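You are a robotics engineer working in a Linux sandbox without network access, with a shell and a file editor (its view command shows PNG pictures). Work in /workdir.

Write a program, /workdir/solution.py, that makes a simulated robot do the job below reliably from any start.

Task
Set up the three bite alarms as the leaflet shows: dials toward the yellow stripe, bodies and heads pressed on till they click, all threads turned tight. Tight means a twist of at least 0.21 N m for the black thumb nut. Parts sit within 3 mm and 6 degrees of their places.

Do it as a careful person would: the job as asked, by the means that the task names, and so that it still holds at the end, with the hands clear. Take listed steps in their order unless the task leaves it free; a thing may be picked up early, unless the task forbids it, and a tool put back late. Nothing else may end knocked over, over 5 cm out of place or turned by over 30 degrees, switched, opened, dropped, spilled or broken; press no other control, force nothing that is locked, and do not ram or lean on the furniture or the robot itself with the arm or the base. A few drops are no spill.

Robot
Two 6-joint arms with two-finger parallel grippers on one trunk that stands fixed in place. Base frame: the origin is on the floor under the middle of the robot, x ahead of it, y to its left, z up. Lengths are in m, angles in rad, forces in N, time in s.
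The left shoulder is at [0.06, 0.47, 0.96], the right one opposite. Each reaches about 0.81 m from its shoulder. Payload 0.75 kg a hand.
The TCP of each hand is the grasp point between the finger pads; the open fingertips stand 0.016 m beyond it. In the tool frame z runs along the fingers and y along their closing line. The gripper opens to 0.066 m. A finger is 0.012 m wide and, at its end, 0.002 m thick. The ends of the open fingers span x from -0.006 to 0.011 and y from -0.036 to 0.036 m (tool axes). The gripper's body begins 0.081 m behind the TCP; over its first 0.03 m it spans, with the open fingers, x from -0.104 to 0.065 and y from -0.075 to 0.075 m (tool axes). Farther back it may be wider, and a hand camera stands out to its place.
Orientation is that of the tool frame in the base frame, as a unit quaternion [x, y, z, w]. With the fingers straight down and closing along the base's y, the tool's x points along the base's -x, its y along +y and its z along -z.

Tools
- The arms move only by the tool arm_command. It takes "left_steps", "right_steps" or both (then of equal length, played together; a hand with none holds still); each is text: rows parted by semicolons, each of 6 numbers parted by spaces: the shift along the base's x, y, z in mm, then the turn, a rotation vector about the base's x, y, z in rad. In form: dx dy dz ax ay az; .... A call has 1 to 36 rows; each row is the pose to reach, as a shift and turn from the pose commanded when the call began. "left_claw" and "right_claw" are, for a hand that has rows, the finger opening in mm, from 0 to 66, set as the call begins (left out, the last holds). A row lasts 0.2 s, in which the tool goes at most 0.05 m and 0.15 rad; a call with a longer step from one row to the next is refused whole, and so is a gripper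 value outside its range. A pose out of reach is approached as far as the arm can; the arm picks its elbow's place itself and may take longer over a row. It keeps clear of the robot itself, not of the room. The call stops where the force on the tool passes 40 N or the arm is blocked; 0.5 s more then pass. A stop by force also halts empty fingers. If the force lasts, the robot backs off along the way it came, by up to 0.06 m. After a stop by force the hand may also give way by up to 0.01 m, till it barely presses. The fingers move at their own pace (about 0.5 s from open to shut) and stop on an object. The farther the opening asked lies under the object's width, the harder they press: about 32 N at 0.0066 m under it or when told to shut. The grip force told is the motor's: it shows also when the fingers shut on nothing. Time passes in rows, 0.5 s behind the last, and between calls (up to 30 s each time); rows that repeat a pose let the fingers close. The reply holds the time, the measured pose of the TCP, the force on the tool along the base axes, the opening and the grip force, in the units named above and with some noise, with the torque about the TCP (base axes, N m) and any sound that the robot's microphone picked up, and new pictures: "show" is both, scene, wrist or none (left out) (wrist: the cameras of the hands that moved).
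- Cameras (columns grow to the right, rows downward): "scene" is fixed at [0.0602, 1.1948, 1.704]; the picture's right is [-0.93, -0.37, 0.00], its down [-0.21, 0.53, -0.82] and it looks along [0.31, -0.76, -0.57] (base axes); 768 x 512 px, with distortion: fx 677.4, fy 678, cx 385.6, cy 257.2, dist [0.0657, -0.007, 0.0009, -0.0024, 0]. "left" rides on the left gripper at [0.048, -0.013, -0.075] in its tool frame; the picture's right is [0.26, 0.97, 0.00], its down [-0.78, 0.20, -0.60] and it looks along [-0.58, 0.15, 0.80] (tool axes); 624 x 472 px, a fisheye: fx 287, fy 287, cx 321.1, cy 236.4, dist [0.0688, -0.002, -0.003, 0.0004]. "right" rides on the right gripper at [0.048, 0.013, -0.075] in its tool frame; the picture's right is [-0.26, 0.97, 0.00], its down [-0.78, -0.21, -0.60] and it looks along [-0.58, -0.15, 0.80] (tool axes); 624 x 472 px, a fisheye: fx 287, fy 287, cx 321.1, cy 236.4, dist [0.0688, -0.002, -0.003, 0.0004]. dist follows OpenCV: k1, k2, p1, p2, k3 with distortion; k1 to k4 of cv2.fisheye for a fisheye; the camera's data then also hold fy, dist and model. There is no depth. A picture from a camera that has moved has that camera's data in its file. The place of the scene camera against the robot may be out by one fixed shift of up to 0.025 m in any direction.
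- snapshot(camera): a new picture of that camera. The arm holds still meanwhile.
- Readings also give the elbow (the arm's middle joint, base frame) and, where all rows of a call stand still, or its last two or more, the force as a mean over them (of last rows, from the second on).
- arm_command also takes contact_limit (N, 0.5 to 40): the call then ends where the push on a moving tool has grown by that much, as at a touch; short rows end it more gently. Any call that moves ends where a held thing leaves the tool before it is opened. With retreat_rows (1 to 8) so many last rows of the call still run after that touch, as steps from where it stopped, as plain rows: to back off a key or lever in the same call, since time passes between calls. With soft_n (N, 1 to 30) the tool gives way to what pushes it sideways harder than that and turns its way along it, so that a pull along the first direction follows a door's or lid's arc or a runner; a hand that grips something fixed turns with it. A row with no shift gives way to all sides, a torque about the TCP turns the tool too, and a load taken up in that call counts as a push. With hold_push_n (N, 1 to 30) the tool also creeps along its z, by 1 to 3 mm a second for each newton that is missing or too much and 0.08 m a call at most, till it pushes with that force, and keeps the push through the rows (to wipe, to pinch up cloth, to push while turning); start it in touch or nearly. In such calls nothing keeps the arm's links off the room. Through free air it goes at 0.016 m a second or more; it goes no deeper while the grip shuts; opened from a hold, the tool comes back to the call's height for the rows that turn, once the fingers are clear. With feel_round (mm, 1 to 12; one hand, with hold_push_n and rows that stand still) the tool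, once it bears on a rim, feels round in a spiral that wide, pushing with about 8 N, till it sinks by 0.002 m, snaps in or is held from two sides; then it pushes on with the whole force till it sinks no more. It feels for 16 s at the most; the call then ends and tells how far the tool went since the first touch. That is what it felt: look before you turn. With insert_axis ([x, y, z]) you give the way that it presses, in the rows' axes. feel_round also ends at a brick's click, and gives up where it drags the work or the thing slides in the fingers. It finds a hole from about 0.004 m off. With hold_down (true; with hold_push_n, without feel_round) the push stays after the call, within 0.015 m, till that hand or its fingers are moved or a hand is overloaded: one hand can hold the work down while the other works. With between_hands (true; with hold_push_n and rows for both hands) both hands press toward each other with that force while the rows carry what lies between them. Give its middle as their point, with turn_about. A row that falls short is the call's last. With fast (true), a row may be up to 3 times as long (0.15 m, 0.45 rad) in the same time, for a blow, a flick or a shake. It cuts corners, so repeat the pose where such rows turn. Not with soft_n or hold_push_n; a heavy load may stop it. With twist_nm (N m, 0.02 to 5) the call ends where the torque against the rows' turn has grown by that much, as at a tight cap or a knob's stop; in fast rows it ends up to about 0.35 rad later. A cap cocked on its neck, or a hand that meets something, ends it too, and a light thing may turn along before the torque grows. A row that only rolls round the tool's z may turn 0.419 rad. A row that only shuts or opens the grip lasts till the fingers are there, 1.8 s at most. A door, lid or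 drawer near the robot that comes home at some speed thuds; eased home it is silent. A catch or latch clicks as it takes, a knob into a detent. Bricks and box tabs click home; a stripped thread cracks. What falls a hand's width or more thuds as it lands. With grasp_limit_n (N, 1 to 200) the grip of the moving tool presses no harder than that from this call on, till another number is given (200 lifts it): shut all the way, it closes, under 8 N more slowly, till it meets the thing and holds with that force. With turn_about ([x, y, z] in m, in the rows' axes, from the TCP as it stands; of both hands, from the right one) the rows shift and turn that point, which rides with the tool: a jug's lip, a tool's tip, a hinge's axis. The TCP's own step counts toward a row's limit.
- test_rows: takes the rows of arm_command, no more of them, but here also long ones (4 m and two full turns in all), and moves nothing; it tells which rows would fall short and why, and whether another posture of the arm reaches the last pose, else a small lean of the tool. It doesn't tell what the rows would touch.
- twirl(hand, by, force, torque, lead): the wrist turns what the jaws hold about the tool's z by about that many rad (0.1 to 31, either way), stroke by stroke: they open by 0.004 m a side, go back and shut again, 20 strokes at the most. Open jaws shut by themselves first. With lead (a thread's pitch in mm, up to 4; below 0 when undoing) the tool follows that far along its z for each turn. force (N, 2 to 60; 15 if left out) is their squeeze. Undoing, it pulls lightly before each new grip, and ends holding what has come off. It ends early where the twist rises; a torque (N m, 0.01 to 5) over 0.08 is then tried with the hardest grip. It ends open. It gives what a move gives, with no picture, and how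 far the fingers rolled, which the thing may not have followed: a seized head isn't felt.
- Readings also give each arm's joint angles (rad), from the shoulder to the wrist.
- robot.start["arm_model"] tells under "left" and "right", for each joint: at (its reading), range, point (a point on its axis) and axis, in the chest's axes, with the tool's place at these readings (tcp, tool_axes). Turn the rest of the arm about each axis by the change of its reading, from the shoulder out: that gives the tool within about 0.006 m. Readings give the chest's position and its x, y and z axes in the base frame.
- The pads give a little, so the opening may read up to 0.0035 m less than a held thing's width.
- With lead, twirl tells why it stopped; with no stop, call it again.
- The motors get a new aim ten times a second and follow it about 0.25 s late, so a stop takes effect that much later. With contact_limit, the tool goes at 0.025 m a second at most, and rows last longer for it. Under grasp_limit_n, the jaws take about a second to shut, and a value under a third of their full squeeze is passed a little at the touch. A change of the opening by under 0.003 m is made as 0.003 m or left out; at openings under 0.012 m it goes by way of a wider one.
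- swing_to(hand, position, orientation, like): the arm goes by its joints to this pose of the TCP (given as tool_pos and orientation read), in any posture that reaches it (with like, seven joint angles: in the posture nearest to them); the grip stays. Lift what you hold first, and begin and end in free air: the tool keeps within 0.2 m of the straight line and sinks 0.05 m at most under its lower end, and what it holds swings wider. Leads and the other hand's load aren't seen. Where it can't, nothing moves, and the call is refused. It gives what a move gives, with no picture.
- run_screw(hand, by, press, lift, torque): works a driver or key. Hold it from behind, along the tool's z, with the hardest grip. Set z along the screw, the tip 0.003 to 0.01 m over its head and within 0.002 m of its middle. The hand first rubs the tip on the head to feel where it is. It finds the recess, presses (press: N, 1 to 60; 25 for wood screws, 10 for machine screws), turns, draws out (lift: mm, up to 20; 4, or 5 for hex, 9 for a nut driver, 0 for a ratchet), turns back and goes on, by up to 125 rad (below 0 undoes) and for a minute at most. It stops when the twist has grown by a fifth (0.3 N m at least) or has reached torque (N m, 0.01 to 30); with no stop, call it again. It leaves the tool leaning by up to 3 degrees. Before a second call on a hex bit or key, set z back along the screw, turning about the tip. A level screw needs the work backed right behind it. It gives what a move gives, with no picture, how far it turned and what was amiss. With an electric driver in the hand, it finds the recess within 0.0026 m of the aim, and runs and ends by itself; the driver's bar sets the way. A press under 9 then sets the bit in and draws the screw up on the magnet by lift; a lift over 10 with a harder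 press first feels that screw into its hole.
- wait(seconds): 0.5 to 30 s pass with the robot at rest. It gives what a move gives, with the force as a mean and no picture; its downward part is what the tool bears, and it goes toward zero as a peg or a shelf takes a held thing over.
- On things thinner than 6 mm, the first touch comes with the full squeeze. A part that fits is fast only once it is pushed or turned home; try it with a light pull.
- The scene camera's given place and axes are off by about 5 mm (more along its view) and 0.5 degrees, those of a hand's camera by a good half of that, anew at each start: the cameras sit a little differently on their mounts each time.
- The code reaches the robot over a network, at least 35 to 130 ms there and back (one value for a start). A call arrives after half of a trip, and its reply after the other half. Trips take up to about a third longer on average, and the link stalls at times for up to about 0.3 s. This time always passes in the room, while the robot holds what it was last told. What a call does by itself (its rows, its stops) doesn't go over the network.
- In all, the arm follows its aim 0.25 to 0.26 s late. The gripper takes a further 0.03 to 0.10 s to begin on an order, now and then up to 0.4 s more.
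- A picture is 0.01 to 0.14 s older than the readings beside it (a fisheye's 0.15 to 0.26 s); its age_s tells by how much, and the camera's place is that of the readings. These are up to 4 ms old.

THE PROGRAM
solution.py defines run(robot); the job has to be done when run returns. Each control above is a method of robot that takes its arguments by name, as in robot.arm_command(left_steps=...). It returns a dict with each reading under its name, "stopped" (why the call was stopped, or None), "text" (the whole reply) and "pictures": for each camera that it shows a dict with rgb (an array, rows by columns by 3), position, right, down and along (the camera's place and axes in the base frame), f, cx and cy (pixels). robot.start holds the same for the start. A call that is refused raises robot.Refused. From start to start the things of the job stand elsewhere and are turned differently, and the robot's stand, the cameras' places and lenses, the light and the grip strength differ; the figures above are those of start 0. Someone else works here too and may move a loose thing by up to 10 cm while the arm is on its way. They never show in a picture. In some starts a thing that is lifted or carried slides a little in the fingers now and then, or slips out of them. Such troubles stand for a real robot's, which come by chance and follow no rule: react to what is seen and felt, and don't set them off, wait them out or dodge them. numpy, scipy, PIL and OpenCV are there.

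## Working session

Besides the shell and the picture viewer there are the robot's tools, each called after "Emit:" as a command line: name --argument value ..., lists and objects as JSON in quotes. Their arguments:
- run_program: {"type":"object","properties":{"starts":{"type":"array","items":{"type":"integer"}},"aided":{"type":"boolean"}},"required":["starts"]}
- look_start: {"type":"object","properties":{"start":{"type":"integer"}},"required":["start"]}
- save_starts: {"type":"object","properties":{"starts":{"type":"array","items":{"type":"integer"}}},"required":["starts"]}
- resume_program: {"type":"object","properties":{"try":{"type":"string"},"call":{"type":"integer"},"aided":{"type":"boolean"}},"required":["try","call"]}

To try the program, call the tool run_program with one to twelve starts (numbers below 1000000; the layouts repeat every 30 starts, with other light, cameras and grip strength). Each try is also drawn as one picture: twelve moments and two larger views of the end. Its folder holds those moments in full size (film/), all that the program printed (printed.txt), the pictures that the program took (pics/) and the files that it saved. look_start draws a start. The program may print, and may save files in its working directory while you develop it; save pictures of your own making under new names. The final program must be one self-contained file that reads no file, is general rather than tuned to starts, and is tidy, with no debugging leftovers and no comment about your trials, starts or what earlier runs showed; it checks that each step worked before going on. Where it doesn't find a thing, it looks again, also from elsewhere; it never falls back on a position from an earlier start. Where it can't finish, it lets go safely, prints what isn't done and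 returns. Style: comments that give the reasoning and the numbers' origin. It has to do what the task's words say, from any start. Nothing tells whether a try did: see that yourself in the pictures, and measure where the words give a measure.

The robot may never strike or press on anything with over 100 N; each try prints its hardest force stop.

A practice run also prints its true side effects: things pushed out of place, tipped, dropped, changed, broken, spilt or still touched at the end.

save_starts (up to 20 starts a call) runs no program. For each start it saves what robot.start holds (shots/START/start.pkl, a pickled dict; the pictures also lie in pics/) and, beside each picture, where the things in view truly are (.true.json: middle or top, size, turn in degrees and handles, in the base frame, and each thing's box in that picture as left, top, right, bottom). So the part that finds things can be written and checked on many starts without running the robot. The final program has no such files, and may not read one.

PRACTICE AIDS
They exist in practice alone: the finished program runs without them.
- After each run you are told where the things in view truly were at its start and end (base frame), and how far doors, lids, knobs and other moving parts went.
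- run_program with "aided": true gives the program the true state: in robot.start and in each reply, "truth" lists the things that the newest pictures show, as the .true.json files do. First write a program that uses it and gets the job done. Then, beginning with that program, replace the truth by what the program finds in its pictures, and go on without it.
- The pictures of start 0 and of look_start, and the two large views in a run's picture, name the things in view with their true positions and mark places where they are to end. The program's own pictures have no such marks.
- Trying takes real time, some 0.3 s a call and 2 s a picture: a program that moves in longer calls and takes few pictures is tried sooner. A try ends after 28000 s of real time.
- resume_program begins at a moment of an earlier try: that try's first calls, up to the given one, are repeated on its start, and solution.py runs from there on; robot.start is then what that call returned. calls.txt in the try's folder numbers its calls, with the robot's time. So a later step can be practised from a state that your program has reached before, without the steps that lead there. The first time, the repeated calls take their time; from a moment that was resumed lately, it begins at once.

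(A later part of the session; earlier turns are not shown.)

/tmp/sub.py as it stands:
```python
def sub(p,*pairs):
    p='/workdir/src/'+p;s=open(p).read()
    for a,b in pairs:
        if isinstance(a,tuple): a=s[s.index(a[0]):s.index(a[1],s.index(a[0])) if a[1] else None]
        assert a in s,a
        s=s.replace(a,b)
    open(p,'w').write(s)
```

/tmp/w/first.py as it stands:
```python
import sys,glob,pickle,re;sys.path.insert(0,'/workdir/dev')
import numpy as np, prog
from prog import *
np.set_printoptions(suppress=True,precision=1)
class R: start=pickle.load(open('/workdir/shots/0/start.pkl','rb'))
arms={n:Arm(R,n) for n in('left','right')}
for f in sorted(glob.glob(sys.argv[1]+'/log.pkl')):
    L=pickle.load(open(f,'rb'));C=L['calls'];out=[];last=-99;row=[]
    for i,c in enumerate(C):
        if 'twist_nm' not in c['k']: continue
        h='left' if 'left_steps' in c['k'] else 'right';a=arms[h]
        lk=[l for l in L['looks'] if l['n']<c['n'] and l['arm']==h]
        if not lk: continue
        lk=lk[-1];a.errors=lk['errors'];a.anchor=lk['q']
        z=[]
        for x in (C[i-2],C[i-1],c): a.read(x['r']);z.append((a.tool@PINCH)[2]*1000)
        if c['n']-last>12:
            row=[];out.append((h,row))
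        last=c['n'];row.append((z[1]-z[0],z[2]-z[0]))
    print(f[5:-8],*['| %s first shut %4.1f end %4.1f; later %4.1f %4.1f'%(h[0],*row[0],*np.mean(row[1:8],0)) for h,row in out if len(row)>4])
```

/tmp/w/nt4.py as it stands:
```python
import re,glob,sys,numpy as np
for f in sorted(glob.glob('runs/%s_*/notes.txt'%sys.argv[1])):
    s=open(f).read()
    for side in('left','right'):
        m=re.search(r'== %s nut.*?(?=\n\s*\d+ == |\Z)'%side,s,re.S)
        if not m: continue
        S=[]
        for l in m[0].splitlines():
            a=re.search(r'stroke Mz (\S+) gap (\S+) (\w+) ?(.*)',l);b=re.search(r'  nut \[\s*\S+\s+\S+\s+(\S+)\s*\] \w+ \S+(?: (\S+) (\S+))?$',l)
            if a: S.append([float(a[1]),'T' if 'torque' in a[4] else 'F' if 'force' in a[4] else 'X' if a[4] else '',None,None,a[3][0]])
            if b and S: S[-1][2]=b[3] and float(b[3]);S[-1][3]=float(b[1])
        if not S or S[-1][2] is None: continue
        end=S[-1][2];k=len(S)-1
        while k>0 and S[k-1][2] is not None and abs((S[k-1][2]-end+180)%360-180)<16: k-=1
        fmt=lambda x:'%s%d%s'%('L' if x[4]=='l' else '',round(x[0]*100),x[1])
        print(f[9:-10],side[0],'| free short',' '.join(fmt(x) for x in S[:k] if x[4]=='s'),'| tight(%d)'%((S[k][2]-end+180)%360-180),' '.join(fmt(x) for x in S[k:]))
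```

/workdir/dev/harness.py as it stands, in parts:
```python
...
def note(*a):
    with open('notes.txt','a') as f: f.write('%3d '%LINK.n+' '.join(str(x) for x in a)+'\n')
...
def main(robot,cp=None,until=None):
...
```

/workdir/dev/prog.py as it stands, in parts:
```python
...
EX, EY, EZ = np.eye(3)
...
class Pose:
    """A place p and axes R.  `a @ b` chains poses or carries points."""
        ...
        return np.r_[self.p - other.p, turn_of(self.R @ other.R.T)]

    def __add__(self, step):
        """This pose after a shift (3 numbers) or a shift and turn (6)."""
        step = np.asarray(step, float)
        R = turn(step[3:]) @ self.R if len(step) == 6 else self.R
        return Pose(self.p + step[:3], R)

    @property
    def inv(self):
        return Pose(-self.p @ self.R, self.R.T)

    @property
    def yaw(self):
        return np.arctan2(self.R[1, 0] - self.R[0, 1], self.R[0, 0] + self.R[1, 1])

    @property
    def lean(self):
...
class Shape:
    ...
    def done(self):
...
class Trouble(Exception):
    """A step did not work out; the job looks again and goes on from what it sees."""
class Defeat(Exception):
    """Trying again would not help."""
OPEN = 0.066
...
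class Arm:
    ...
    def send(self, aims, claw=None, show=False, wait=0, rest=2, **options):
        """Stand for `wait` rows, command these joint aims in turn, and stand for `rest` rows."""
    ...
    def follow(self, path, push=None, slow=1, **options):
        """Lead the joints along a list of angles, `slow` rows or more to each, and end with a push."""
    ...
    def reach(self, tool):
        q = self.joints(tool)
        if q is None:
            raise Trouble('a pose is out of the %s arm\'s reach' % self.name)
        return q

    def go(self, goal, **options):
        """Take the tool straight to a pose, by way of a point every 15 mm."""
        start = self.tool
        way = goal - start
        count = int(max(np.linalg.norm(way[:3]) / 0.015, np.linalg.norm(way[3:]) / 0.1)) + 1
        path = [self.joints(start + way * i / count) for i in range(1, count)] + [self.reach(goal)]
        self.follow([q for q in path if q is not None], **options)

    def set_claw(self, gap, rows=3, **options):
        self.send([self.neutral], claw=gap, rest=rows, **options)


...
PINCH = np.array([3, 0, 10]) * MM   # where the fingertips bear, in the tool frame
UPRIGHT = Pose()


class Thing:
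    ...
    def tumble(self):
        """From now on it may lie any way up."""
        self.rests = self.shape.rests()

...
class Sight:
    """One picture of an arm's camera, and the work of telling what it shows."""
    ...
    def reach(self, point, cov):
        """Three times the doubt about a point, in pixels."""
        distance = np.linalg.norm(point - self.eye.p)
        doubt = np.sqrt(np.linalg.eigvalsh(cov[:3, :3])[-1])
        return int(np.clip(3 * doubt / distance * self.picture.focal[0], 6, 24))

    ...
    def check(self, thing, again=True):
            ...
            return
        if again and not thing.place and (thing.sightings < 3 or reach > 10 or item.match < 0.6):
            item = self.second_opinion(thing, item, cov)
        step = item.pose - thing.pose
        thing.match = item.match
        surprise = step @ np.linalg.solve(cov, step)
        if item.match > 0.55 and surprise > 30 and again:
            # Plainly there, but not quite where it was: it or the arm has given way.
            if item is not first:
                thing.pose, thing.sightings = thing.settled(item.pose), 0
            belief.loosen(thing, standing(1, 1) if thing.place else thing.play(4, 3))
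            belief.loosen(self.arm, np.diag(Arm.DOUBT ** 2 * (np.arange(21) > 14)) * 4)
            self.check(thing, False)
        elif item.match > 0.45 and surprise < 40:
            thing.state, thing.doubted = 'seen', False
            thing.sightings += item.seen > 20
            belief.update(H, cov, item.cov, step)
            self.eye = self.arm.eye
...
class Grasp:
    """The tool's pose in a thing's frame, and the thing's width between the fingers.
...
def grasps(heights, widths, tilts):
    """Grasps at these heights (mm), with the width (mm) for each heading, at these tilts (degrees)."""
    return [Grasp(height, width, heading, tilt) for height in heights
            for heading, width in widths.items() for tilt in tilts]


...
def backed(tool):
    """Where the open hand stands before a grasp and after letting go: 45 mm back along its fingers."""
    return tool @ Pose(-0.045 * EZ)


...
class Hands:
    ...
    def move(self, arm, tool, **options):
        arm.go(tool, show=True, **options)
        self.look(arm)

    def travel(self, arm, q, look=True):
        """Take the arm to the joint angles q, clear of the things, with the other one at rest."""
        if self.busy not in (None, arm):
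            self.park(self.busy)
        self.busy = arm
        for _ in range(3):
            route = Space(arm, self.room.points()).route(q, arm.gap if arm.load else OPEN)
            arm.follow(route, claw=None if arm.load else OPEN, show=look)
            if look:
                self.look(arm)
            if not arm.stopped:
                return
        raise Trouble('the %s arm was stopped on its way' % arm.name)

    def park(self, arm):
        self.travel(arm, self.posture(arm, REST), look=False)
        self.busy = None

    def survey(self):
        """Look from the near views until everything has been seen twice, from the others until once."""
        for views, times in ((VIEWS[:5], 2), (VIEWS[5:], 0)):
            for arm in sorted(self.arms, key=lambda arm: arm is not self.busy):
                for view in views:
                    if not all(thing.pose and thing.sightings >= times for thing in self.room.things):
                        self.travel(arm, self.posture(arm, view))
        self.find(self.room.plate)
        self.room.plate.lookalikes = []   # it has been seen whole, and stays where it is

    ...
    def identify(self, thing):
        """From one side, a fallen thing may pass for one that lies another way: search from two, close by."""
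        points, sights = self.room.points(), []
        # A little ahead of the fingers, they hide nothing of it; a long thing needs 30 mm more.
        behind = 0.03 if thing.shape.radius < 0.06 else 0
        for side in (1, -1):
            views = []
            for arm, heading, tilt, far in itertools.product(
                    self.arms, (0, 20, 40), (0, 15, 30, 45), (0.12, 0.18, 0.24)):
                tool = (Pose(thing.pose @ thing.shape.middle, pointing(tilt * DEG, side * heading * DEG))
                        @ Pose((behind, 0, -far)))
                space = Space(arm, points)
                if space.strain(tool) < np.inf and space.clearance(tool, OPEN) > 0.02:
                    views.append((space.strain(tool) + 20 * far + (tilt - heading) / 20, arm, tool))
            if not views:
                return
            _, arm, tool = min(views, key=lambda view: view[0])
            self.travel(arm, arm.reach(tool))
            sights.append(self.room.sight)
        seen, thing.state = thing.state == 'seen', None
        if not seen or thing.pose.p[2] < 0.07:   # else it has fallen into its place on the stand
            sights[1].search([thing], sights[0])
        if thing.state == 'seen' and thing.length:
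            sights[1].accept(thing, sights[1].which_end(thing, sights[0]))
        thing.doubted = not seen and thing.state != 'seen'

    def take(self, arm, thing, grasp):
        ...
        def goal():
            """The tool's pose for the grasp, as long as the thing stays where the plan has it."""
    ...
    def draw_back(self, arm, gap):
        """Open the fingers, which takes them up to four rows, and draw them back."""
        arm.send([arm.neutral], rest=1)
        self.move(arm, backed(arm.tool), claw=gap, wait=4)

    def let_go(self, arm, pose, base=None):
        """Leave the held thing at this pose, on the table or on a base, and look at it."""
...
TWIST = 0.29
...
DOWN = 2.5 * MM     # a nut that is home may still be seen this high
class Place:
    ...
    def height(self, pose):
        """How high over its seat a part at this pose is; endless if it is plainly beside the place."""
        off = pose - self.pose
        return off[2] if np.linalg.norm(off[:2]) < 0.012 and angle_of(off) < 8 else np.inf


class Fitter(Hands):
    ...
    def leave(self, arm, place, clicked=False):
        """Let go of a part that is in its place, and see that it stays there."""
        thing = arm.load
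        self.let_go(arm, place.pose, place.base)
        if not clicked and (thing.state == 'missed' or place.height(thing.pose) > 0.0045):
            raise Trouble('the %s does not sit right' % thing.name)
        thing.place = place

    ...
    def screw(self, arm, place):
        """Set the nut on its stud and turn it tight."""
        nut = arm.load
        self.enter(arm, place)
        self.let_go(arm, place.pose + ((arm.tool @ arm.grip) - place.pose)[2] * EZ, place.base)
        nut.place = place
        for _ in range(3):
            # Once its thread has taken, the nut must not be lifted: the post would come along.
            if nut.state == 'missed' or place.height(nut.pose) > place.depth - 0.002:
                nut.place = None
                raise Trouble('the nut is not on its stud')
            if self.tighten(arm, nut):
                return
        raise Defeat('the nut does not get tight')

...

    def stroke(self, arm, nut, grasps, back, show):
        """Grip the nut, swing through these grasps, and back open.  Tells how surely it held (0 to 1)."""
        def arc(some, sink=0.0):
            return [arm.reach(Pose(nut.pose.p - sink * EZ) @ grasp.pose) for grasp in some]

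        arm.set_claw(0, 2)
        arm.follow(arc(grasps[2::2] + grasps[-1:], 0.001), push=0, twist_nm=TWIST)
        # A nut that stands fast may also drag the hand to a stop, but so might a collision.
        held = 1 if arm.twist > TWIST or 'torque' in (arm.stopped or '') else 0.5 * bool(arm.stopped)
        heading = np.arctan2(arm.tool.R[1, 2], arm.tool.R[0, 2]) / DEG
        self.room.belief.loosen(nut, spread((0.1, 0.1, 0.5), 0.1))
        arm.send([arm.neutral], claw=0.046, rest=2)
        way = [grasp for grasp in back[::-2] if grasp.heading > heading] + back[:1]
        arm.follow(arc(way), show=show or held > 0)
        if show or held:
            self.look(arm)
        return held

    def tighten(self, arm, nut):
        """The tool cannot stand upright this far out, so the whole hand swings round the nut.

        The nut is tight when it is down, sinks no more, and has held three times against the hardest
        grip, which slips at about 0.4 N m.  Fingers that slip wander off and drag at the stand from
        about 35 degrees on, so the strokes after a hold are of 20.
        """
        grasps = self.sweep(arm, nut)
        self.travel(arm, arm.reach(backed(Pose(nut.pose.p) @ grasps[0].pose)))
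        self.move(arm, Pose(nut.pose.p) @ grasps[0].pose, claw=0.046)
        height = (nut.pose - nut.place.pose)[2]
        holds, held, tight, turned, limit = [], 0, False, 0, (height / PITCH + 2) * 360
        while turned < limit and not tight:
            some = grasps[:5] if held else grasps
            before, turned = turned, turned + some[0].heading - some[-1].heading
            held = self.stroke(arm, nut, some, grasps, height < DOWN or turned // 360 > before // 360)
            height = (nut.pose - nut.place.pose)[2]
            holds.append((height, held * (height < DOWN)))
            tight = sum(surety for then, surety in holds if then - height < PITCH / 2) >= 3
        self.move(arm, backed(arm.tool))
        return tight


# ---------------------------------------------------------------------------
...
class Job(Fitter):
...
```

```bash
cd /workdir; cp -r src /tmp/src_040; cat /tmp/sub.py; PYTHONPATH=/tmp python - <<'E'
from sub import sub
sub('k_mounting.py',
('''            if nut.state == 'missed' or place.height(nut.pose) > place.depth - 0.002:
                nut.place = None
                raise Trouble('the nut is not on its stud')
''','''            if nut.state == 'missed' or place.height(nut.pose) > place.depth - 0.002:
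                nut.place = None
                nut.lose()
                raise Trouble('the nut is not on its stud')
'''),
('''        if not clicked and (thing.state == 'missed' or place.height(thing.pose) > 0.0045):
''','''        if not clicked and (thing.state == 'missed' or place.height(thing.pose) > 0.0045):
            thing.lose()
'''),
('''    def stroke(self, arm, nut, grasps, back, show):
        """Grip the nut, swing through these grasps, and back open.  Tells how surely it held (0 to 1)."""
        def arc(some, sink=0.0):
            return [arm.reach(Pose(nut.pose.p - sink * EZ) @ grasp.pose) for grasp in some]

        arm.set_claw(0, 2)
        arm.follow(arc(grasps[2::2] + grasps[-1:], 0.001), push=0, twist_nm=TWIST)
''','''    def stroke(self, arm, nut, grasps, back, sink, show):
        """Swing the gripped nut through these grasps, and go back open.  Tells how surely it held (0 to 1)."""
        def arc(some, below=0.0):
            return [arm.reach(Pose(nut.pose.p - below * EZ) @ grasp.pose) for grasp in some]

        arm.follow(arc(grasps[2::2] + grasps[-1:], sink), push=0, twist_nm=TWIST)
'''),
('''        arm.send([arm.neutral], claw=0.046, rest=2)
''','''        arm.send([arm.aim], claw=0.046)
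'''),
('''        while turned < limit and not tight:
            some = grasps[:5] if held else grasps
            before, turned = turned, turned + some[0].heading - some[-1].heading
            held = self.stroke(arm, nut, some, grasps, height < DOWN or turned // 360 > before // 360)
''','''        while turned < limit and not tight:
            # With the elbow this straight, any new aim may lift the hand by 10 mm, and the nut with it.
            arm.send([arm.aim], claw=0)
            if arm.gap < 0.024:
                break   # the nut, 30 mm wide, is not between the fingers
            # Until its thread has taken, only a push keeps it on the stud; 5 mm make about 3 N.
            sink = 0.005 if turned < 180 else 0.001
            some = grasps[:5] if held else grasps
            before, turned = turned, turned + some[0].heading - some[-1].heading
            held = self.stroke(arm, nut, some, grasps, sink, height < DOWN or turned // 360 > before // 360)
'''),
('''        self.move(arm, backed(arm.tool))
        return tight''','''        self.draw_back(arm, 0.046)
        return tight'''))
sub('g_room.py',
('''UPRIGHT = Pose()
''','''UPRIGHT = Pose()
RAISED = 0.07   # a part whose foot is higher than this is on the stand; the bar lies at 0.108
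'''),
('''    @property
    def tumbled(self):''','''    def lose(self):
        """If the last picture missed it, it may have fallen, and has to be looked for."""
        if self.state == 'missed':
            self.tumble()
            self.doubted = True

    @property
    def tumbled(self):'''),
('''            if item is not first:
                thing.pose, thing.sightings''','''            if item is not first and thing.pose.p[2] < RAISED:
                thing.pose, thing.sightings'''))
sub('j_skills.py',
('''        if not seen or thing.pose.p[2] < 0.07:''','''        if not seen or thing.pose.p[2] < RAISED:'''),
('''            if not arm.stopped:
                return
        raise Trouble('the %s arm was stopped on its way' % arm.name)
''','''            if not arm.stopped:
                return
        if arm.load:
            self.release_if_stuck(arm)
        raise Trouble('the %s arm was stopped on its way' % arm.name)

    def release_if_stuck(self, arm):
        """A load that has not come free is let go rather than torn out."""
        thing, pose = arm.load, arm.tool @ arm.grip
        if arm.goal and arm.goal.height(pose) < arm.goal.depth:
            self.let_go(arm, pose, arm.goal.base)
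            raise Defeat('the %s is jammed' % thing.name)
        if np.linalg.norm(pose.p - thing.pose.p) < 0.01:
            self.let_go(arm, pose)
            thing.pose = None   # something fixed only looked like it
            raise Trouble('the %s does not come up' % thing.name)
'''))
E
python dev/build.py; grep -n "set_claw" src/*.py; awk 'length>110' dev/prog.py | head; python -m pyflakes dev/prog.py 2>&1 | head
```

```text
def sub(p,*pairs):
    p='/workdir/src/'+p;s=open(p).read()
    for a,b in pairs:
        if isinstance(a,tuple): a=s[s.index(a[0]):s.index(a[1],s.index(a[0])) if a[1] else None]
        assert a in s,a
        s=s.replace(a,b)
    open(p,'w').write(s)
src/f_arm.py:203:    def set_claw(self, gap, rows=3, **options):
src/j_skills.py:161:            arm.set_claw(0, 5)
src/z_job.py:156:                arm.set_claw(OPEN, 5)
        """Swing the gripped nut through these grasps, and go back open.  Tells how surely it held (0 to 1)."""
python3.13: No module named pyflakes
```

```bash
cd /workdir; PYTHONPATH=/tmp python - <<'E'
from sub import sub
sub('k_mounting.py',('"""Swing the gripped nut through these grasps, and go back open.  Tells how surely it held (0 to 1)."""','"""Swing the gripped nut through these grasps, go back open, and tell how surely it held (0 to 1)."""'))
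sub('f_arm.py',('''    def set_claw(self, gap, rows=3, **options):
        self.send([self.neutral], claw=gap, rest=rows, **options)''','''    def set_claw(self, gap):
        self.send([self.neutral], claw=gap, rest=5)'''))
sub('j_skills.py',('arm.set_claw(0, 5)','arm.set_claw(0)'))
sub('z_job.py',('arm.set_claw(OPEN, 5)','arm.set_claw(OPEN)'))
E
grep -n "set_claw" dev/*.py | grep -v prog.py | head; bash dev/mk.sh "" "red body"; awk 'length>110' dev/prog.py; cat solution.py
```

```text
dev/x3.py:26:        arm.set_claw(0,2);g=arm.gap
dev/x3.py:29:        arm.set_claw(.044,1);room.belief.loosen(nut,spread((.1,.1,1),.1))
dev/x4.py:7:        arm.set_claw(0,2);g=arm.gap;a=[];t0=arm.reply['clock']
dev/x4.py:13:        arm.set_claw(.044,1);room.belief.loosen(nut,spread((.1,.1,1),.1))
dev/x5.py:18:        arm.set_claw(0,1);g=arm.gap;t0=arm.reply['clock']
dev/x5.py:22:        arm.set_claw(.044,1);room.belief.loosen(nut,spread((.1,.1,1),.1))
import sys;sys.path.insert(0,'/workdir/dev')
from harness import main
def run(robot): main(robot,'' or None,'red body' or None)
```

Emit:
run_program --starts '[153,23,112,19,12,26]' --aided true

```text
start 153: the program ran to its end; ended at 1239 s after 322 calls; force stops 0; side effects: none; picture: runs/046_start153/film.png
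truly, at the start (base frame, m): square post middle [0.61, -0.218, 0.81], turned -90.0 degrees; square post middle [0.61, -0.282, 0.81], turned -90.0 degrees; buzz bar middle [0.439, 0.049, 0.754], turned -114.0 degrees; alarm battery middle [0.427, -0.232, 0.764], turned -93.0 degrees; alarm battery middle [0.655, -0.337, 0.764], turned -67.0 degrees; alarm battery middle [0.54, -0.382, 0.764], turned -64.0 degrees; black thumb nut middle [0.564, -0.126, 0.748], turned -110.0 degrees; black thumb nut middle [0.566, -0.295, 0.748], turned -72.0 degrees; red alarm body middle [0.464, 0.394, 0.773], turned -72.0 degrees; red alarm head middle [0.538, 0.444, 0.77], turned -106.0 degrees; green alarm body middle [0.442, 0.469, 0.773], turned -75.0 degrees; green alarm head middle [0.63, 0.32, 0.77], turned -67.0 degrees; blue alarm body middle [0.596, 0.219, 0.773], turned -83.0 degrees; blue alarm head middle [0.54, 0.302, 0.77], turned -104.0 degrees
truly, at the end (base frame, m): square post middle [0.59, -0.02, 0.812], turned 179.0 degrees; square post middle [0.59, 0.12, 0.812], turned -3.0 degrees; buzz bar middle [0.59, 0.05, 0.862], turned -90.0 degrees; alarm battery middle [0.427, -0.232, 0.764], turned -93.0 degrees; alarm battery middle [0.54, -0.382, 0.764], turned -64.0 degrees; black thumb nut middle [0.59, 0.12, 0.87], turned -107.0 degrees; black thumb nut middle [0.59, -0.02, 0.87], turned -37.0 degrees; red alarm body middle [0.464, 0.394, 0.773], turned -72.0 degrees; red alarm head middle [0.538, 0.444, 0.77], turned -106.0 degrees; green alarm body middle [0.442, 0.469, 0.773], turned -75.0 degrees; green alarm head middle [0.63, 0.32, 0.77], turned -67.0 degrees; blue alarm body middle [0.433, 0.255, 0.773], turned -66.0 degrees; blue alarm head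 middle [0.54, 0.302, 0.77], turned -104.0 degrees

start 23: the program ran to its end; ended at 1239 s after 338 calls; force stops 2, the hardest at 40 N; side effects: none; picture: runs/046_start23/film.png
truly, at the start (base frame, m): square post middle [0.61, -0.218, 0.81], turned -90.0 degrees; square post middle [0.61, -0.282, 0.81], turned -90.0 degrees; buzz bar middle [0.464, 0.014, 0.754], turned -106.0 degrees; alarm battery middle [0.477, -0.327, 0.764], turned -89.0 degrees; alarm battery middle [0.524, -0.311, 0.764], turned -80.0 degrees; alarm battery middle [0.674, -0.366, 0.764], turned -85.0 degrees; black thumb nut middle [0.515, -0.192, 0.748], turned -106.0 degrees; black thumb nut middle [0.354, -0.149, 0.748], turned -119.0 degrees; red alarm body middle [0.402, 0.392, 0.773], turned -96.0 degrees; red alarm head middle [0.525, 0.461, 0.77], turned -93.0 degrees; green alarm body middle [0.508, 0.38, 0.773], turned -68.0 degrees; green alarm head middle [0.461, 0.244, 0.77], turned -69.0 degrees; blue alarm body middle [0.381, 0.249, 0.773], turned -112.0 degrees; blue alarm head middle [0.597, 0.273, 0.77], turned -61.0 degrees
truly, at the end (base frame, m): square post middle [0.59, -0.02, 0.812], turned 178.0 degrees; square post middle [0.59, 0.12, 0.812], turned -2.0 degrees; buzz bar middle [0.59, 0.05, 0.862], turned -89.0 degrees; alarm battery middle [0.477, -0.327, 0.764], turned -89.0 degrees; alarm battery middle [0.524, -0.311, 0.764], turned -80.0 degrees; alarm battery middle [0.674, -0.366, 0.764], turned -85.0 degrees; black thumb nut middle [0.59, -0.02, 0.87], turned -54.0 degrees; black thumb nut middle [0.59, 0.12, 0.87], turned -92.0 degrees; red alarm body middle [0.402, 0.392, 0.773], turned -96.0 degrees;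 red alarm head middle [0.525, 0.461, 0.77], turned -93.0 degrees; green alarm body middle [0.508, 0.38, 0.773], turned -68.0 degrees; green alarm head middle [0.461, 0.244, 0.77], turned -69.0 degrees; blue alarm body middle [0.381, 0.249, 0.773], turned -112.0 degrees; blue alarm head middle [0.424, 0.148, 0.77], turned -66.0 degrees

start 112: the program ran to its end; ended at 1243 s after 343 calls; force stops 1, the hardest at 40 N; side effects: none; picture: runs/046_start112/film.png
truly, at the start (base frame, m): square post middle [0.61, -0.218, 0.81], turned -90.0 degrees; square post middle [0.61, -0.282, 0.81], turned -90.0 degrees; buzz bar middle [0.474, 0.072, 0.754], turned -72.0 degrees; alarm battery middle [0.406, -0.327, 0.764], turned -117.0 degrees; alarm battery middle [0.669, -0.394, 0.764], turned -79.0 degrees; alarm battery middle [0.613, -0.413, 0.764], turned -105.0 degrees; black thumb nut middle [0.545, -0.152, 0.748], turned -61.0 degrees; black thumb nut middle [0.459, -0.283, 0.748], turned -115.0 degrees; red alarm body middle [0.434, 0.397, 0.773], turned -117.0 degrees; red alarm head middle [0.518, 0.484, 0.77], turned -86.0 degrees; green alarm body middle [0.356, 0.43, 0.773], turned -114.0 degrees; green alarm head middle [0.589, 0.214, 0.77], turned -85.0 degrees; blue alarm body middle [0.521, 0.333, 0.773], turned -87.0 degrees; blue alarm head middle [0.502, 0.396, 0.77], turned -85.0 degrees
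truly, at the end (base frame, m): square post middle [0.59, -0.02, 0.812], turned 177.0 degrees; square post middle [0.59, 0.12, 0.812], turned -3.0 degrees; buzz bar middle [0.59, 0.05, 0.862], turned -90.0 degrees; alarm battery middle [0.406, -0.327, 0.764], turned -117.0 degrees; alarm battery middle [0.669, -0.394, 0.764], turned -79.0 degrees; alarm battery middle [0.613, -0.413, 0.764], turned -105.0 degrees; black thumb nut middle [0.59, 0.12, 0.87], turned -59.0 degrees; black thumb nut middle [0.59, -0.02, 0.87], turned -39.0 degrees; red alarm body middle [0.434, 0.397, 0.773], turned -117.0 degrees; red alarm head middle [0.518, 0.484, 0.77], turned -86.0 degrees; green alarm body middle [0.356, 0.43, 0.773], turned -114.0 degrees; green alarm head middle [0.425, 0.299, 0.77], turned -66.0 degrees; blue alarm body middle [0.521, 0.333, 0.773], turned -87.0 degrees; blue alarm head middle [0.502, 0.396, 0.77], turned -85.0 degrees

start 19: the program ran to its end; ended at 1185 s after 316 calls; force stops 0; side effects: none; picture: runs/046_start19/film.png
truly, at the start (base frame, m): square post middle [0.61, -0.218, 0.81], turned -90.0 degrees; square post middle [0.61, -0.282, 0.81], turned -90.0 degrees; buzz bar middle [0.432, 0.074, 0.754], turned -92.0 degrees; alarm battery middle [0.437, -0.366, 0.764], turned -108.0 degrees; alarm battery middle [0.565, -0.37, 0.764], turned -70.0 degrees; alarm battery middle [0.571, -0.31, 0.764], turned -94.0 degrees; black thumb nut middle [0.41, -0.135, 0.748], turned -102.0 degrees; black thumb nut middle [0.403, -0.264, 0.748], turned -81.0 degrees; red alarm body middle [0.357, 0.341, 0.773], turned -74.0 degrees; red alarm head middle [0.45, 0.346, 0.77], turned -63.0 degrees; green alarm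 body middle [0.497, 0.449, 0.773], turned -84.0 degrees; green alarm head middle [0.507, 0.289, 0.77], turned -89.0 degrees; blue alarm body middle [0.34, 0.25, 0.773], turned -93.0 degrees; blue alarm head middle [0.569, 0.345, 0.77], turned -109.0 degrees
truly, at the end (base frame, m): square post middle [0.589, -0.02, 0.812], turned 179.0 degrees; square post middle [0.589, 0.119, 0.812], turned -1.0 degrees; buzz bar middle [0.588, 0.049, 0.862], turned -90.0 degrees; alarm battery middle [0.437, -0.366, 0.764], turned -108.0 degrees; alarm battery middle [0.565, -0.37, 0.764], turned -70.0 degrees; alarm battery middle [0.571, -0.31, 0.764], turned -94.0 degrees; black thumb nut middle [0.588, 0.119, 0.871], turned -67.0 degrees; black thumb nut middle [0.588, -0.02, 0.87], turned -6.0 degrees; red alarm body middle [0.357, 0.341, 0.773], turned -74.0 degrees; red alarm head middle [0.45, 0.346, 0.77], turned -63.0 degrees; green alarm body middle [0.497, 0.449, 0.773], turned -84.0 degrees; green alarm head middle [0.383, 0.45, 0.77], turned -90.0 degrees; blue alarm body middle [0.34, 0.25, 0.773], turned -93.0 degrees; blue alarm head middle [0.569, 0.345, 0.77], turned -109.0 degrees

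start 12: the program ran to its end; ended at 1206 s after 344 calls; force stops 1, the hardest at 40 N; side effects: none; picture: runs/046_start12/film.png
truly, at the start (base frame, m): square post middle [0.61, -0.218, 0.81], turned -90.0 degrees; square post middle [0.61, -0.282, 0.81], turned -90.0 degrees; buzz bar middle [0.498, 0.026, 0.754], turned -75.0 degrees; alarm battery middle [0.54, -0.316, 0.764], turned -75.0 degrees; alarm battery middle [0.491, -0.366, 0.764], turned -122.0 degrees; alarm battery middle [0.605, -0.348, 0.764], turned -65.0 degrees; black thumb nut middle [0.401, -0.157, 0.748], turned -59.0 degrees; black thumb nut middle [0.526, -0.189, 0.748], turned -71.0 degrees; red alarm body middle [0.373, 0.274, 0.773], turned -98.0 degrees; red alarm head middle [0.497, 0.382, 0.77], turned -82.0 degrees; green alarm body middle [0.408, 0.387, 0.773], turned -56.0 degrees; green alarm head middle [0.612, 0.321, 0.77], turned -87.0 degrees; blue alarm body middle [0.593, 0.213, 0.773], turned -81.0 degrees; blue alarm head middle [0.483, 0.304, 0.77], turned -123.0 degrees
truly, at the end (base frame, m): square post middle [0.59, -0.02, 0.812], turned 178.0 degrees; square post middle [0.59, 0.12, 0.812], turned -2.0 degrees; buzz bar middle [0.59, 0.05, 0.862], turned -89.0 degrees; alarm battery middle [0.54, -0.316, 0.764], turned -75.0 degrees; alarm battery middle [0.491, -0.366, 0.764], turned -122.0 degrees; alarm battery middle [0.605, -0.348, 0.764], turned -65.0 degrees; black thumb nut middle [0.59, 0.12, 0.87], turned -4.0 degrees; black thumb nut middle [0.59, -0.02, 0.87], turned -18.0 degrees; red alarm body middle [0.373, 0.274, 0.773], turned -98.0 degrees; red alarm head middle [0.497, 0.382, 0.77], turned -82.0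 degrees; green alarm body middle [0.408, 0.387, 0.773], turned -56.0 degrees; green alarm head middle [0.612, 0.321, 0.77], turned -87.0 degrees; blue alarm body middle [0.334, 0.353, 0.773], turned -66.0 degrees; blue alarm head middle [0.483, 0.304, 0.77], turned -123.0 degrees

start 26: the program ran to its end; ended at 1137 s after 316 calls; force stops 0; side effects: none; picture: runs/046_start26/film.png
truly, at the start (base frame, m): square post middle [0.61, -0.218, 0.81], turned -90.0 degrees; square post middle [0.61, -0.282, 0.81], turned -90.0 degrees; buzz bar middle [0.453, 0.06, 0.754], turned -79.0 degrees; alarm battery middle [0.493, -0.36, 0.764], turned -73.0 degrees; alarm battery middle [0.541, -0.302, 0.764], turned -64.0 degrees; alarm battery middle [0.657, -0.342, 0.764], turned -110.0 degrees; black thumb nut middle [0.446, -0.214, 0.748], turned -88.0 degrees; black thumb nut middle [0.452, -0.275, 0.748], turned -75.0 degrees; red alarm body middle [0.405, 0.359, 0.773], turned -87.0 degrees; red alarm head middle [0.648, 0.497, 0.77], turned -125.0 degrees; green alarm body middle [0.488, 0.444, 0.773], turned -72.0 degrees; green alarm head middle [0.588, 0.238, 0.77], turned -70.0 degrees; blue alarm body middle [0.332, 0.179, 0.773], turned -94.0 degrees; blue alarm head middle [0.575, 0.391, 0.77], turned -86.0 degrees
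truly, at the end (base frame, m): square post middle [0.59, 0.12, 0.812], turned -3.0 degrees; square post middle [0.59, -0.02, 0.812], turned 177.0 degrees; buzz bar middle [0.59, 0.051, 0.862], turned -90.0 degrees; alarm battery middle [0.493, -0.36, 0.764], turned -73.0 degrees; alarm battery middle [0.541, -0.302, 0.764], turned -64.0 degrees; alarm battery middle [0.657, -0.342, 0.764], turned -110.0 degrees; black thumb nut middle [0.59, 0.12, 0.87], turned -39.0 degrees; black thumb nut middle [0.59, -0.02, 0.87], turned 17.0 degrees; red alarm body middle [0.405, 0.359, 0.773], turned -87.0 degrees; red alarm head middle [0.648, 0.497, 0.77], turned -125.0 degrees; green alarm body middle [0.488, 0.444, 0.773], turned -72.0 degrees; green alarm head middle [0.476, 0.299, 0.77], turned -65.0 degrees; blue alarm body middle [0.332, 0.179, 0.773], turned -94.0 degrees; blue alarm head middle [0.575, 0.391, 0.77], turned -86.0 degrees
```

```bash
cd /workdir; cat solution.py | head -3; python /tmp/w/first.py 'runs/046_*'; python /tmp/w/nt4.py 046; grep -E "PRINT|STOP|force" runs/046_*/notes.txt | cut -c1-170; for s in 153 23 112 19 12 26; do echo $s $(grep -A8 "sweep" runs/046_start$s/notes.txt | grep " nut \[" | awk '{print $(NF-1)}'); done; grep -A70 "== left nut" runs/046_start19/notes.txt | grep -E "nut \[|stroke" | tail -14
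```

```text
import sys;sys.path.insert(0,'/workdir/dev')
from harness import main
def run(robot): main(robot,'' or None,'red body' or None)
046_start112 | l first shut -0.1 end  1.3; later  0.5  0.7 | r first shut -0.3 end  0.0; later -0.0 -0.6
046_start12 | l first shut -1.2 end -2.1; later  0.2 -1.6 | r first shut  2.4 end  0.7; later  0.4 -1.0
046_start153 | l first shut  1.2 end -0.6; later  0.3 -0.8 | r first shut  1.2 end  0.0; later  0.4 -0.8
046_start19 | l first shut -0.6 end -1.9; later -0.1 -1.8 | r first shut -0.2 end -0.3; later -0.2 -0.8
046_start23 | l first shut -0.4 end  0.2; later -0.1  0.1 | r first shut  0.4 end  0.4; later -0.4  0.2
046_start26 | l first shut -0.9 end -1.6; later -0.2 -1.9 | r first shut -0.4 end  0.0; later  0.7 -0.6
start112 l | free short  | tight(6) L54 40 49
start112 r | free short  | tight(7) L17 L-23F 38 19 L32 4 L19 L47
start12 l | free short  | tight(11) L-15X 12 L-18X 12 L-14X 41 8 L-18X
start12 r | free short  | tight(2) L56 4 L34 -20 L45
start153 l | free short  | tight(8) L38 6 L41 34
start153 r | free short  | tight(6) L26 L41 30 19 L9 L41
start19 l | free short  | tight(4) L32 5 L43 20 L33
start19 r | free short  | tight(13) L39 4 L38 26 L27 L34
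start23 l | free short  | tight(8) L28 L-34F 45 20 L-21F 32
start23 r | free short  | tight(6) L45 16 L27 L43 23 L16 L24 L22 L6 L41
start26 l | free short  | tight(1) L52 30 15 L31
start26 r | free short  | tight(4) L49 27 L50 29 L34
runs/046_start112/notes.txt:314   stroke Mz -0.23 gap 27.7 long stopped in row 10 (right hand): the force on the tool passed its limit at 4
runs/046_start12/notes.txt: 64 STOP stopped in row 5 (left hand): the force on the tool passed its limit at 40 N (the readings are from after the stop); the commanded pos
runs/046_start23/notes.txt:151   stroke Mz -0.34 gap 26.4 long stopped in row 13 (left hand): the force on the tool passed its limit at 40
runs/046_start23/notes.txt:164   stroke Mz -0.21 gap 26.2 long stopped in row 14 (left hand): the force on the tool passed its limit at 40
153 0.877 0.875 0.877
23 0.877 0.875 0.877
112 0.877 0.875 0.877
19 0.877 0.875 0.877
12 0.877 0.875 0.877
26 0.877 0.875 0.877
224   stroke Mz 0.03 gap 28.9 long 
228   stroke Mz 0.18 gap 28.1 long 
232   stroke Mz 0.17 gap 28.5 long 
236   stroke Mz 0.13 gap 28.9 long 
238   nut [0.2 0.6 4.8] seen 0.82 0.874 1.0
240   stroke Mz 0.16 gap 28.1 long 
244   stroke Mz 0.20 gap 28.5 long 
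248   stroke Mz 0.12 gap 28.9 long 
252   stroke Mz 0.22 gap 28.1 long 
254   nut [0.2 0.8 3.5] seen 0.81 0.873 42.0
256   stroke Mz 0.12 gap 28.5 long 
260   stroke Mz 0.20 gap 28.9 long 
264   stroke Mz 0.18 gap 28.1 long 
268   stroke Mz -0.14 gap 28.1 long 
```

```bash
cd /workdir; grep -B6 -A3 " 64 STOP" runs/046_start12/notes.txt | cut -c1-160; grep -B1 -A1 -E "stroke.*stopped" runs/046_start12/notes.txt | cut -c1-150; ls runs/046_start153/*.pkl runs/046_start19/*.pkl runs/046_start26/*.pkl
cat > dev/fault.py <<'E'
"""Practice only: knocks the first nut off its stud, or plants a false nut in the socket."""
import numpy as np, harness, prog
from prog import *
from harness import note
def lift_off(shift):
    g=Fitter.stroke;done=[]
    def stroke(H,arm,nut,grasps,back,sink,show):
        if done: return g(H,arm,nut,grasps,back,sink,show)
        done.append(1);note('FAULT lifting the nut off')
        home=arm.tool
        arm.go(home+.012*EZ);arm.go(home+np.array(shift));arm.send([arm.aim],claw=.046);arm.go(home)
        return 0
    Fitter.stroke=stroke
def ghost():
    g=Job.bring;done=[]
    def bring(H,things,places):
        if done or things is not H.room.nuts: return g(H,things,places)
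        done.append(1);note('FAULT false nut')
        nut=[n for n in things if not n.place][0];arm=H.arms[0]
        post=max(H.room.posts,key=lambda p:p.pose.p[1]);nut.pose=Pose(post.pose.p*(1,1,0)+.008*EZ)
        check=Sight.check
        def fooled(s,t,again=True):
            if t is nut and done==[1]: t.state='seen';t.doubted=False
            else: check(s,t,again)
        Sight.check=fooled
        try: H.take(arm,nut,Grasp(12.5,30,0,70))
        finally: done.append(2)
        return arm,places[0]
    Job.bring=bring
E
```

```text
 55   seat [ 2.8 -1.2  0.6 -0.2 -1.2  0. ] F [-1.4 -5.3  8.3] m0.87 base seen 0.71 TRUE [0. 0. 0.] err [ 1. -1.  1.] t0
 56   seat [ 2.3 -1.3  0.5 -0.1 -0.7 -0.6] F [ 1.7  0.4 16. ] m0.85 base seen 0.70 TRUE [0. 0. 0.] err [ 2. -1.  1.] t0
 58   left [ 0.2 -0.4 -0.8  0.1  1.  -1.2] seen 0.85
 58 == bar clock 209 real 257 wait 180
 58 take bar left 0 45 21 [497.  24.   0.]
 63   took gap 10.7 [ 1.1 -0.   1.6  0.  -0.4 -0.2] m0.67
 64 STOP stopped in row 5 (left hand): the force on the tool passed its limit at 40 N (the readings are from after the stop); the commanded pose is now the mea
 66   SLID [ 0.7  0.1  0.5  3.  -3.  -1.9] gap 11.0 seen 0.68
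 69   enter peck [-2.8  2.3 10.1  1.1  1.2  0.1] F [-2.2  2.3 -1.1] m0.64 base seen 0.71 TRUE [-3.  3.  7.] err [ 0. -1.  3.] t2
 70   seat [-0.9  0.5  1.3 -0.1  0.   0.1] F [ 3.6 -6.2 13.1] m0.66 base seen 0.71 TRUE [0. 1. 0.] err [-1. -0.  1.] t0
164   nut [-0.2 -0.9  0.8] seen 0.89 0.87 13.0
166   stroke Mz -0.15 gap 0.0 long stopped in row 28 (left hand): the held thing left the tool; the commanded 
169   nut [-0.1 -0.9  0.7] seen 0.89 0.87 6.0
--
173   nut [-0.2 -0.9  0.6] seen 0.88 0.87 2.0
175   stroke Mz -0.18 gap 0.0 long stopped in row 23 (left hand): the held thing left the tool; the commanded 
178   nut [-0.2 -0.9  0.7] seen 0.87 0.87 1.0
--
182   nut [-0.1 -0.9  0.8] seen 0.86 0.87 0.0
184   stroke Mz -0.14 gap 0.0 long stopped in row 24 (left hand): the held thing left the tool; the commanded 
187   nut [-0.2 -0.9  0.6] seen 0.89 0.87 -4.0
--
195   nut [-0.2 -0.9  0.6] seen 0.89 0.87 -5.0
197   stroke Mz -0.18 gap 0.0 long stopped in row 24 (left hand): the held thing left the tool; the commanded 
200   nut [-0.2 -0.9  0.6] seen 0.89 0.87 -5.0
runs/046_start153/cp_013_survey.pkl
runs/046_start153/cp_030_making_way.pkl
runs/046_start153/cp_051_left_post.pkl
runs/046_start153/cp_062_right_post.pkl
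runs/046_start153/cp_073_bar.pkl
runs/046_start153/cp_176_left_nut.pkl
runs/046_start153/cp_322_right_nut.pkl
runs/046_start153/log.pkl
runs/046_start19/cp_013_survey.pkl
runs/046_start19/cp_023_making_way.pkl
runs/046_start19/cp_043_left_post.pkl
runs/046_start19/cp_054_right_post.pkl
runs/046_start19/cp_067_bar.pkl
runs/046_start19/cp_168_left_nut.pkl
runs/046_start19/cp_316_right_nut.pkl
runs/046_start19/log.pkl
runs/046_start26/cp_012_survey.pkl
runs/046_start26/cp_021_making_way.pkl
runs/046_start26/cp_043_left_post.pkl
runs/046_start26/cp_055_right_post.pkl
runs/046_start26/cp_069_bar.pkl
runs/046_start26/cp_175_left_nut.pkl
runs/046_start26/cp_316_right_nut.pkl
runs/046_start26/log.pkl
```

```bash
cd /workdir; cat > solution.py <<'F'
import sys;sys.path.insert(0,'/workdir/dev')
import harness, fault
def run(robot):
    fault.lift_off((-0.03, 0, 0.012))
    harness.main(robot,'/workdir/runs/046_start153/cp_073_bar.pkl','right nut')
F
```

```text
(no output)
```

Emit:
resume_program --try "046_start153" --call 73 --aided true

```text
start 153: the program ran to its end; ended at 1067 s after 203 calls; force stops 0; side effects: none; picture: runs/047_start153/film.png
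truly, at the start (base frame, m): square post middle [0.61, -0.218, 0.81], turned -90.0 degrees; square post middle [0.61, -0.282, 0.81], turned -90.0 degrees; buzz bar middle [0.439, 0.049, 0.754], turned -114.0 degrees; alarm battery middle [0.427, -0.232, 0.764], turned -93.0 degrees; alarm battery middle [0.655, -0.337, 0.764], turned -67.0 degrees; alarm battery middle [0.54, -0.382, 0.764], turned -64.0 degrees; black thumb nut middle [0.564, -0.126, 0.748], turned -110.0 degrees; black thumb nut middle [0.566, -0.295, 0.748], turned -72.0 degrees; red alarm body middle [0.464, 0.394, 0.773], turned -72.0 degrees; red alarm head middle [0.538, 0.444, 0.77], turned -106.0 degrees; green alarm body middle [0.442, 0.469, 0.773], turned -75.0 degrees; green alarm head middle [0.63, 0.32, 0.77], turned -67.0 degrees; blue alarm body middle [0.596, 0.219, 0.773], turned -83.0 degrees; blue alarm head middle [0.54, 0.302, 0.77], turned -104.0 degrees
truly, at the end (base frame, m): square post middle [0.59, -0.02, 0.812], turned 180.0 degrees; square post middle [0.59, 0.12, 0.812], turned 0.0 degrees; buzz bar middle [0.59, 0.049, 0.862], turned -90.0 degrees; alarm battery middle [0.427, -0.232, 0.764], turned -93.0 degrees; alarm battery middle [0.655, -0.337, 0.764], turned -67.0 degrees; alarm battery middle [0.54, -0.382, 0.764], turned -64.0 degrees; black thumb nut middle [0.35, 0.065, 0.748], turned 131.0 degrees; black thumb nut middle [0.566, -0.295, 0.748], turned -72.0 degrees; red alarm body middle [0.464, 0.394, 0.773], turned -72.0 degrees; red alarm head middle [0.538, 0.444, 0.77], turned -106.0 degrees; green alarm body middle [0.442, 0.469, 0.773], turned -75.0 degrees; green alarm head middle [0.63, 0.32, 0.77], turned -67.0 degrees; blue alarm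 body middle [0.433, 0.255, 0.773], turned -66.0 degrees; blue alarm head middle [0.54, 0.302, 0.77], turned -104.0 degrees
left nut: the nut is not on its stud
left nut: the nut does not stand
left nut: the nut does not stand
left nut: the nut does not stand
left nut: the nut does not stand
left nut: the nut does not stand
left nut: the nut does not stand
left nut: the nut does not stand
left nut: the nut does not stand
left nut: the nut does not stand
Not done: left nut did not work out.  Not mounted: red body, green body, blue body, red head, green head, blue head, battery, battery, battery, nut, nut.
```

```bash
cd /workdir; cat > solution.py <<'F'
import sys;sys.path.insert(0,'/workdir/dev')
import harness, fault
def run(robot):
    fault.ghost()
    harness.main(robot,'/workdir/runs/046_start19/cp_067_bar.pkl','right nut')
F
```

```text
(no output)
```

Emit:
resume_program --try "046_start19" --call 67 --aided true

```text
start 19: the program ran to its end; ended at 776 s after 151 calls; force stops 5, the hardest at 66 N; side effects: none; picture: runs/048_start19/film.png
truly, at the start (base frame, m): square post middle [0.61, -0.218, 0.81], turned -90.0 degrees; square post middle [0.61, -0.282, 0.81], turned -90.0 degrees; buzz bar middle [0.432, 0.074, 0.754], turned -92.0 degrees; alarm battery middle [0.437, -0.366, 0.764], turned -108.0 degrees; alarm battery middle [0.565, -0.37, 0.764], turned -70.0 degrees; alarm battery middle [0.571, -0.31, 0.764], turned -94.0 degrees; black thumb nut middle [0.41, -0.135, 0.748], turned -102.0 degrees; black thumb nut middle [0.403, -0.264, 0.748], turned -81.0 degrees; red alarm body middle [0.357, 0.341, 0.773], turned -74.0 degrees; red alarm head middle [0.45, 0.346, 0.77], turned -63.0 degrees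; green alarm body middle [0.497, 0.449, 0.773], turned -84.0 degrees; green alarm head middle [0.507, 0.289, 0.77], turned -89.0 degrees; blue alarm body middle [0.34, 0.25, 0.773], turned -93.0 degrees; blue alarm head middle [0.569, 0.345, 0.77], turned -109.0 degrees
truly, at the end (base frame, m): square post middle [0.59, -0.021, 0.812], turned 180.0 degrees; square post middle [0.59, 0.119, 0.812], turned 0.0 degrees; buzz bar middle [0.59, 0.051, 0.862], turned -90.0 degrees; alarm battery middle [0.437, -0.366, 0.764], turned -108.0 degrees; alarm battery middle [0.565, -0.37, 0.764], turned -70.0 degrees; alarm battery middle [0.571, -0.31, 0.764], turned -94.0 degrees; black thumb nut middle [0.41, -0.135, 0.748], turned -102.0 degrees; black thumb nut middle [0.403, -0.264, 0.748], turned -81.0 degrees; red alarm body middle [0.357, 0.341, 0.773], turned -74.0 degrees; red alarm head middle [0.45, 0.346, 0.77], turned -63.0 degrees; green alarm body middle [0.497, 0.449, 0.773], turned -84.0 degrees; green alarm head middle [0.383, 0.45, 0.77], turned -90.0 degrees; blue alarm body middle [0.34, 0.25, 0.773], turned -93.0 degrees; blue alarm head middle [0.569, 0.345, 0.77], turned -109.0 degrees
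left nut: a pose is out of the left arm's reach
left nut: the nut slipped out of the fingers
left nut: the nut does not stand
left nut: no way to take the nut
left nut: no way to take the nut
left nut: the nut does not stand
left nut: the nut does not stand
left nut: the nut does not stand
left nut: the nut does not stand
left nut: the nut does not stand
Not done: left nut did not work out.  Not mounted: red body, green body, blue body, red head, green head, blue head, battery, battery, battery, nut, nut.
```

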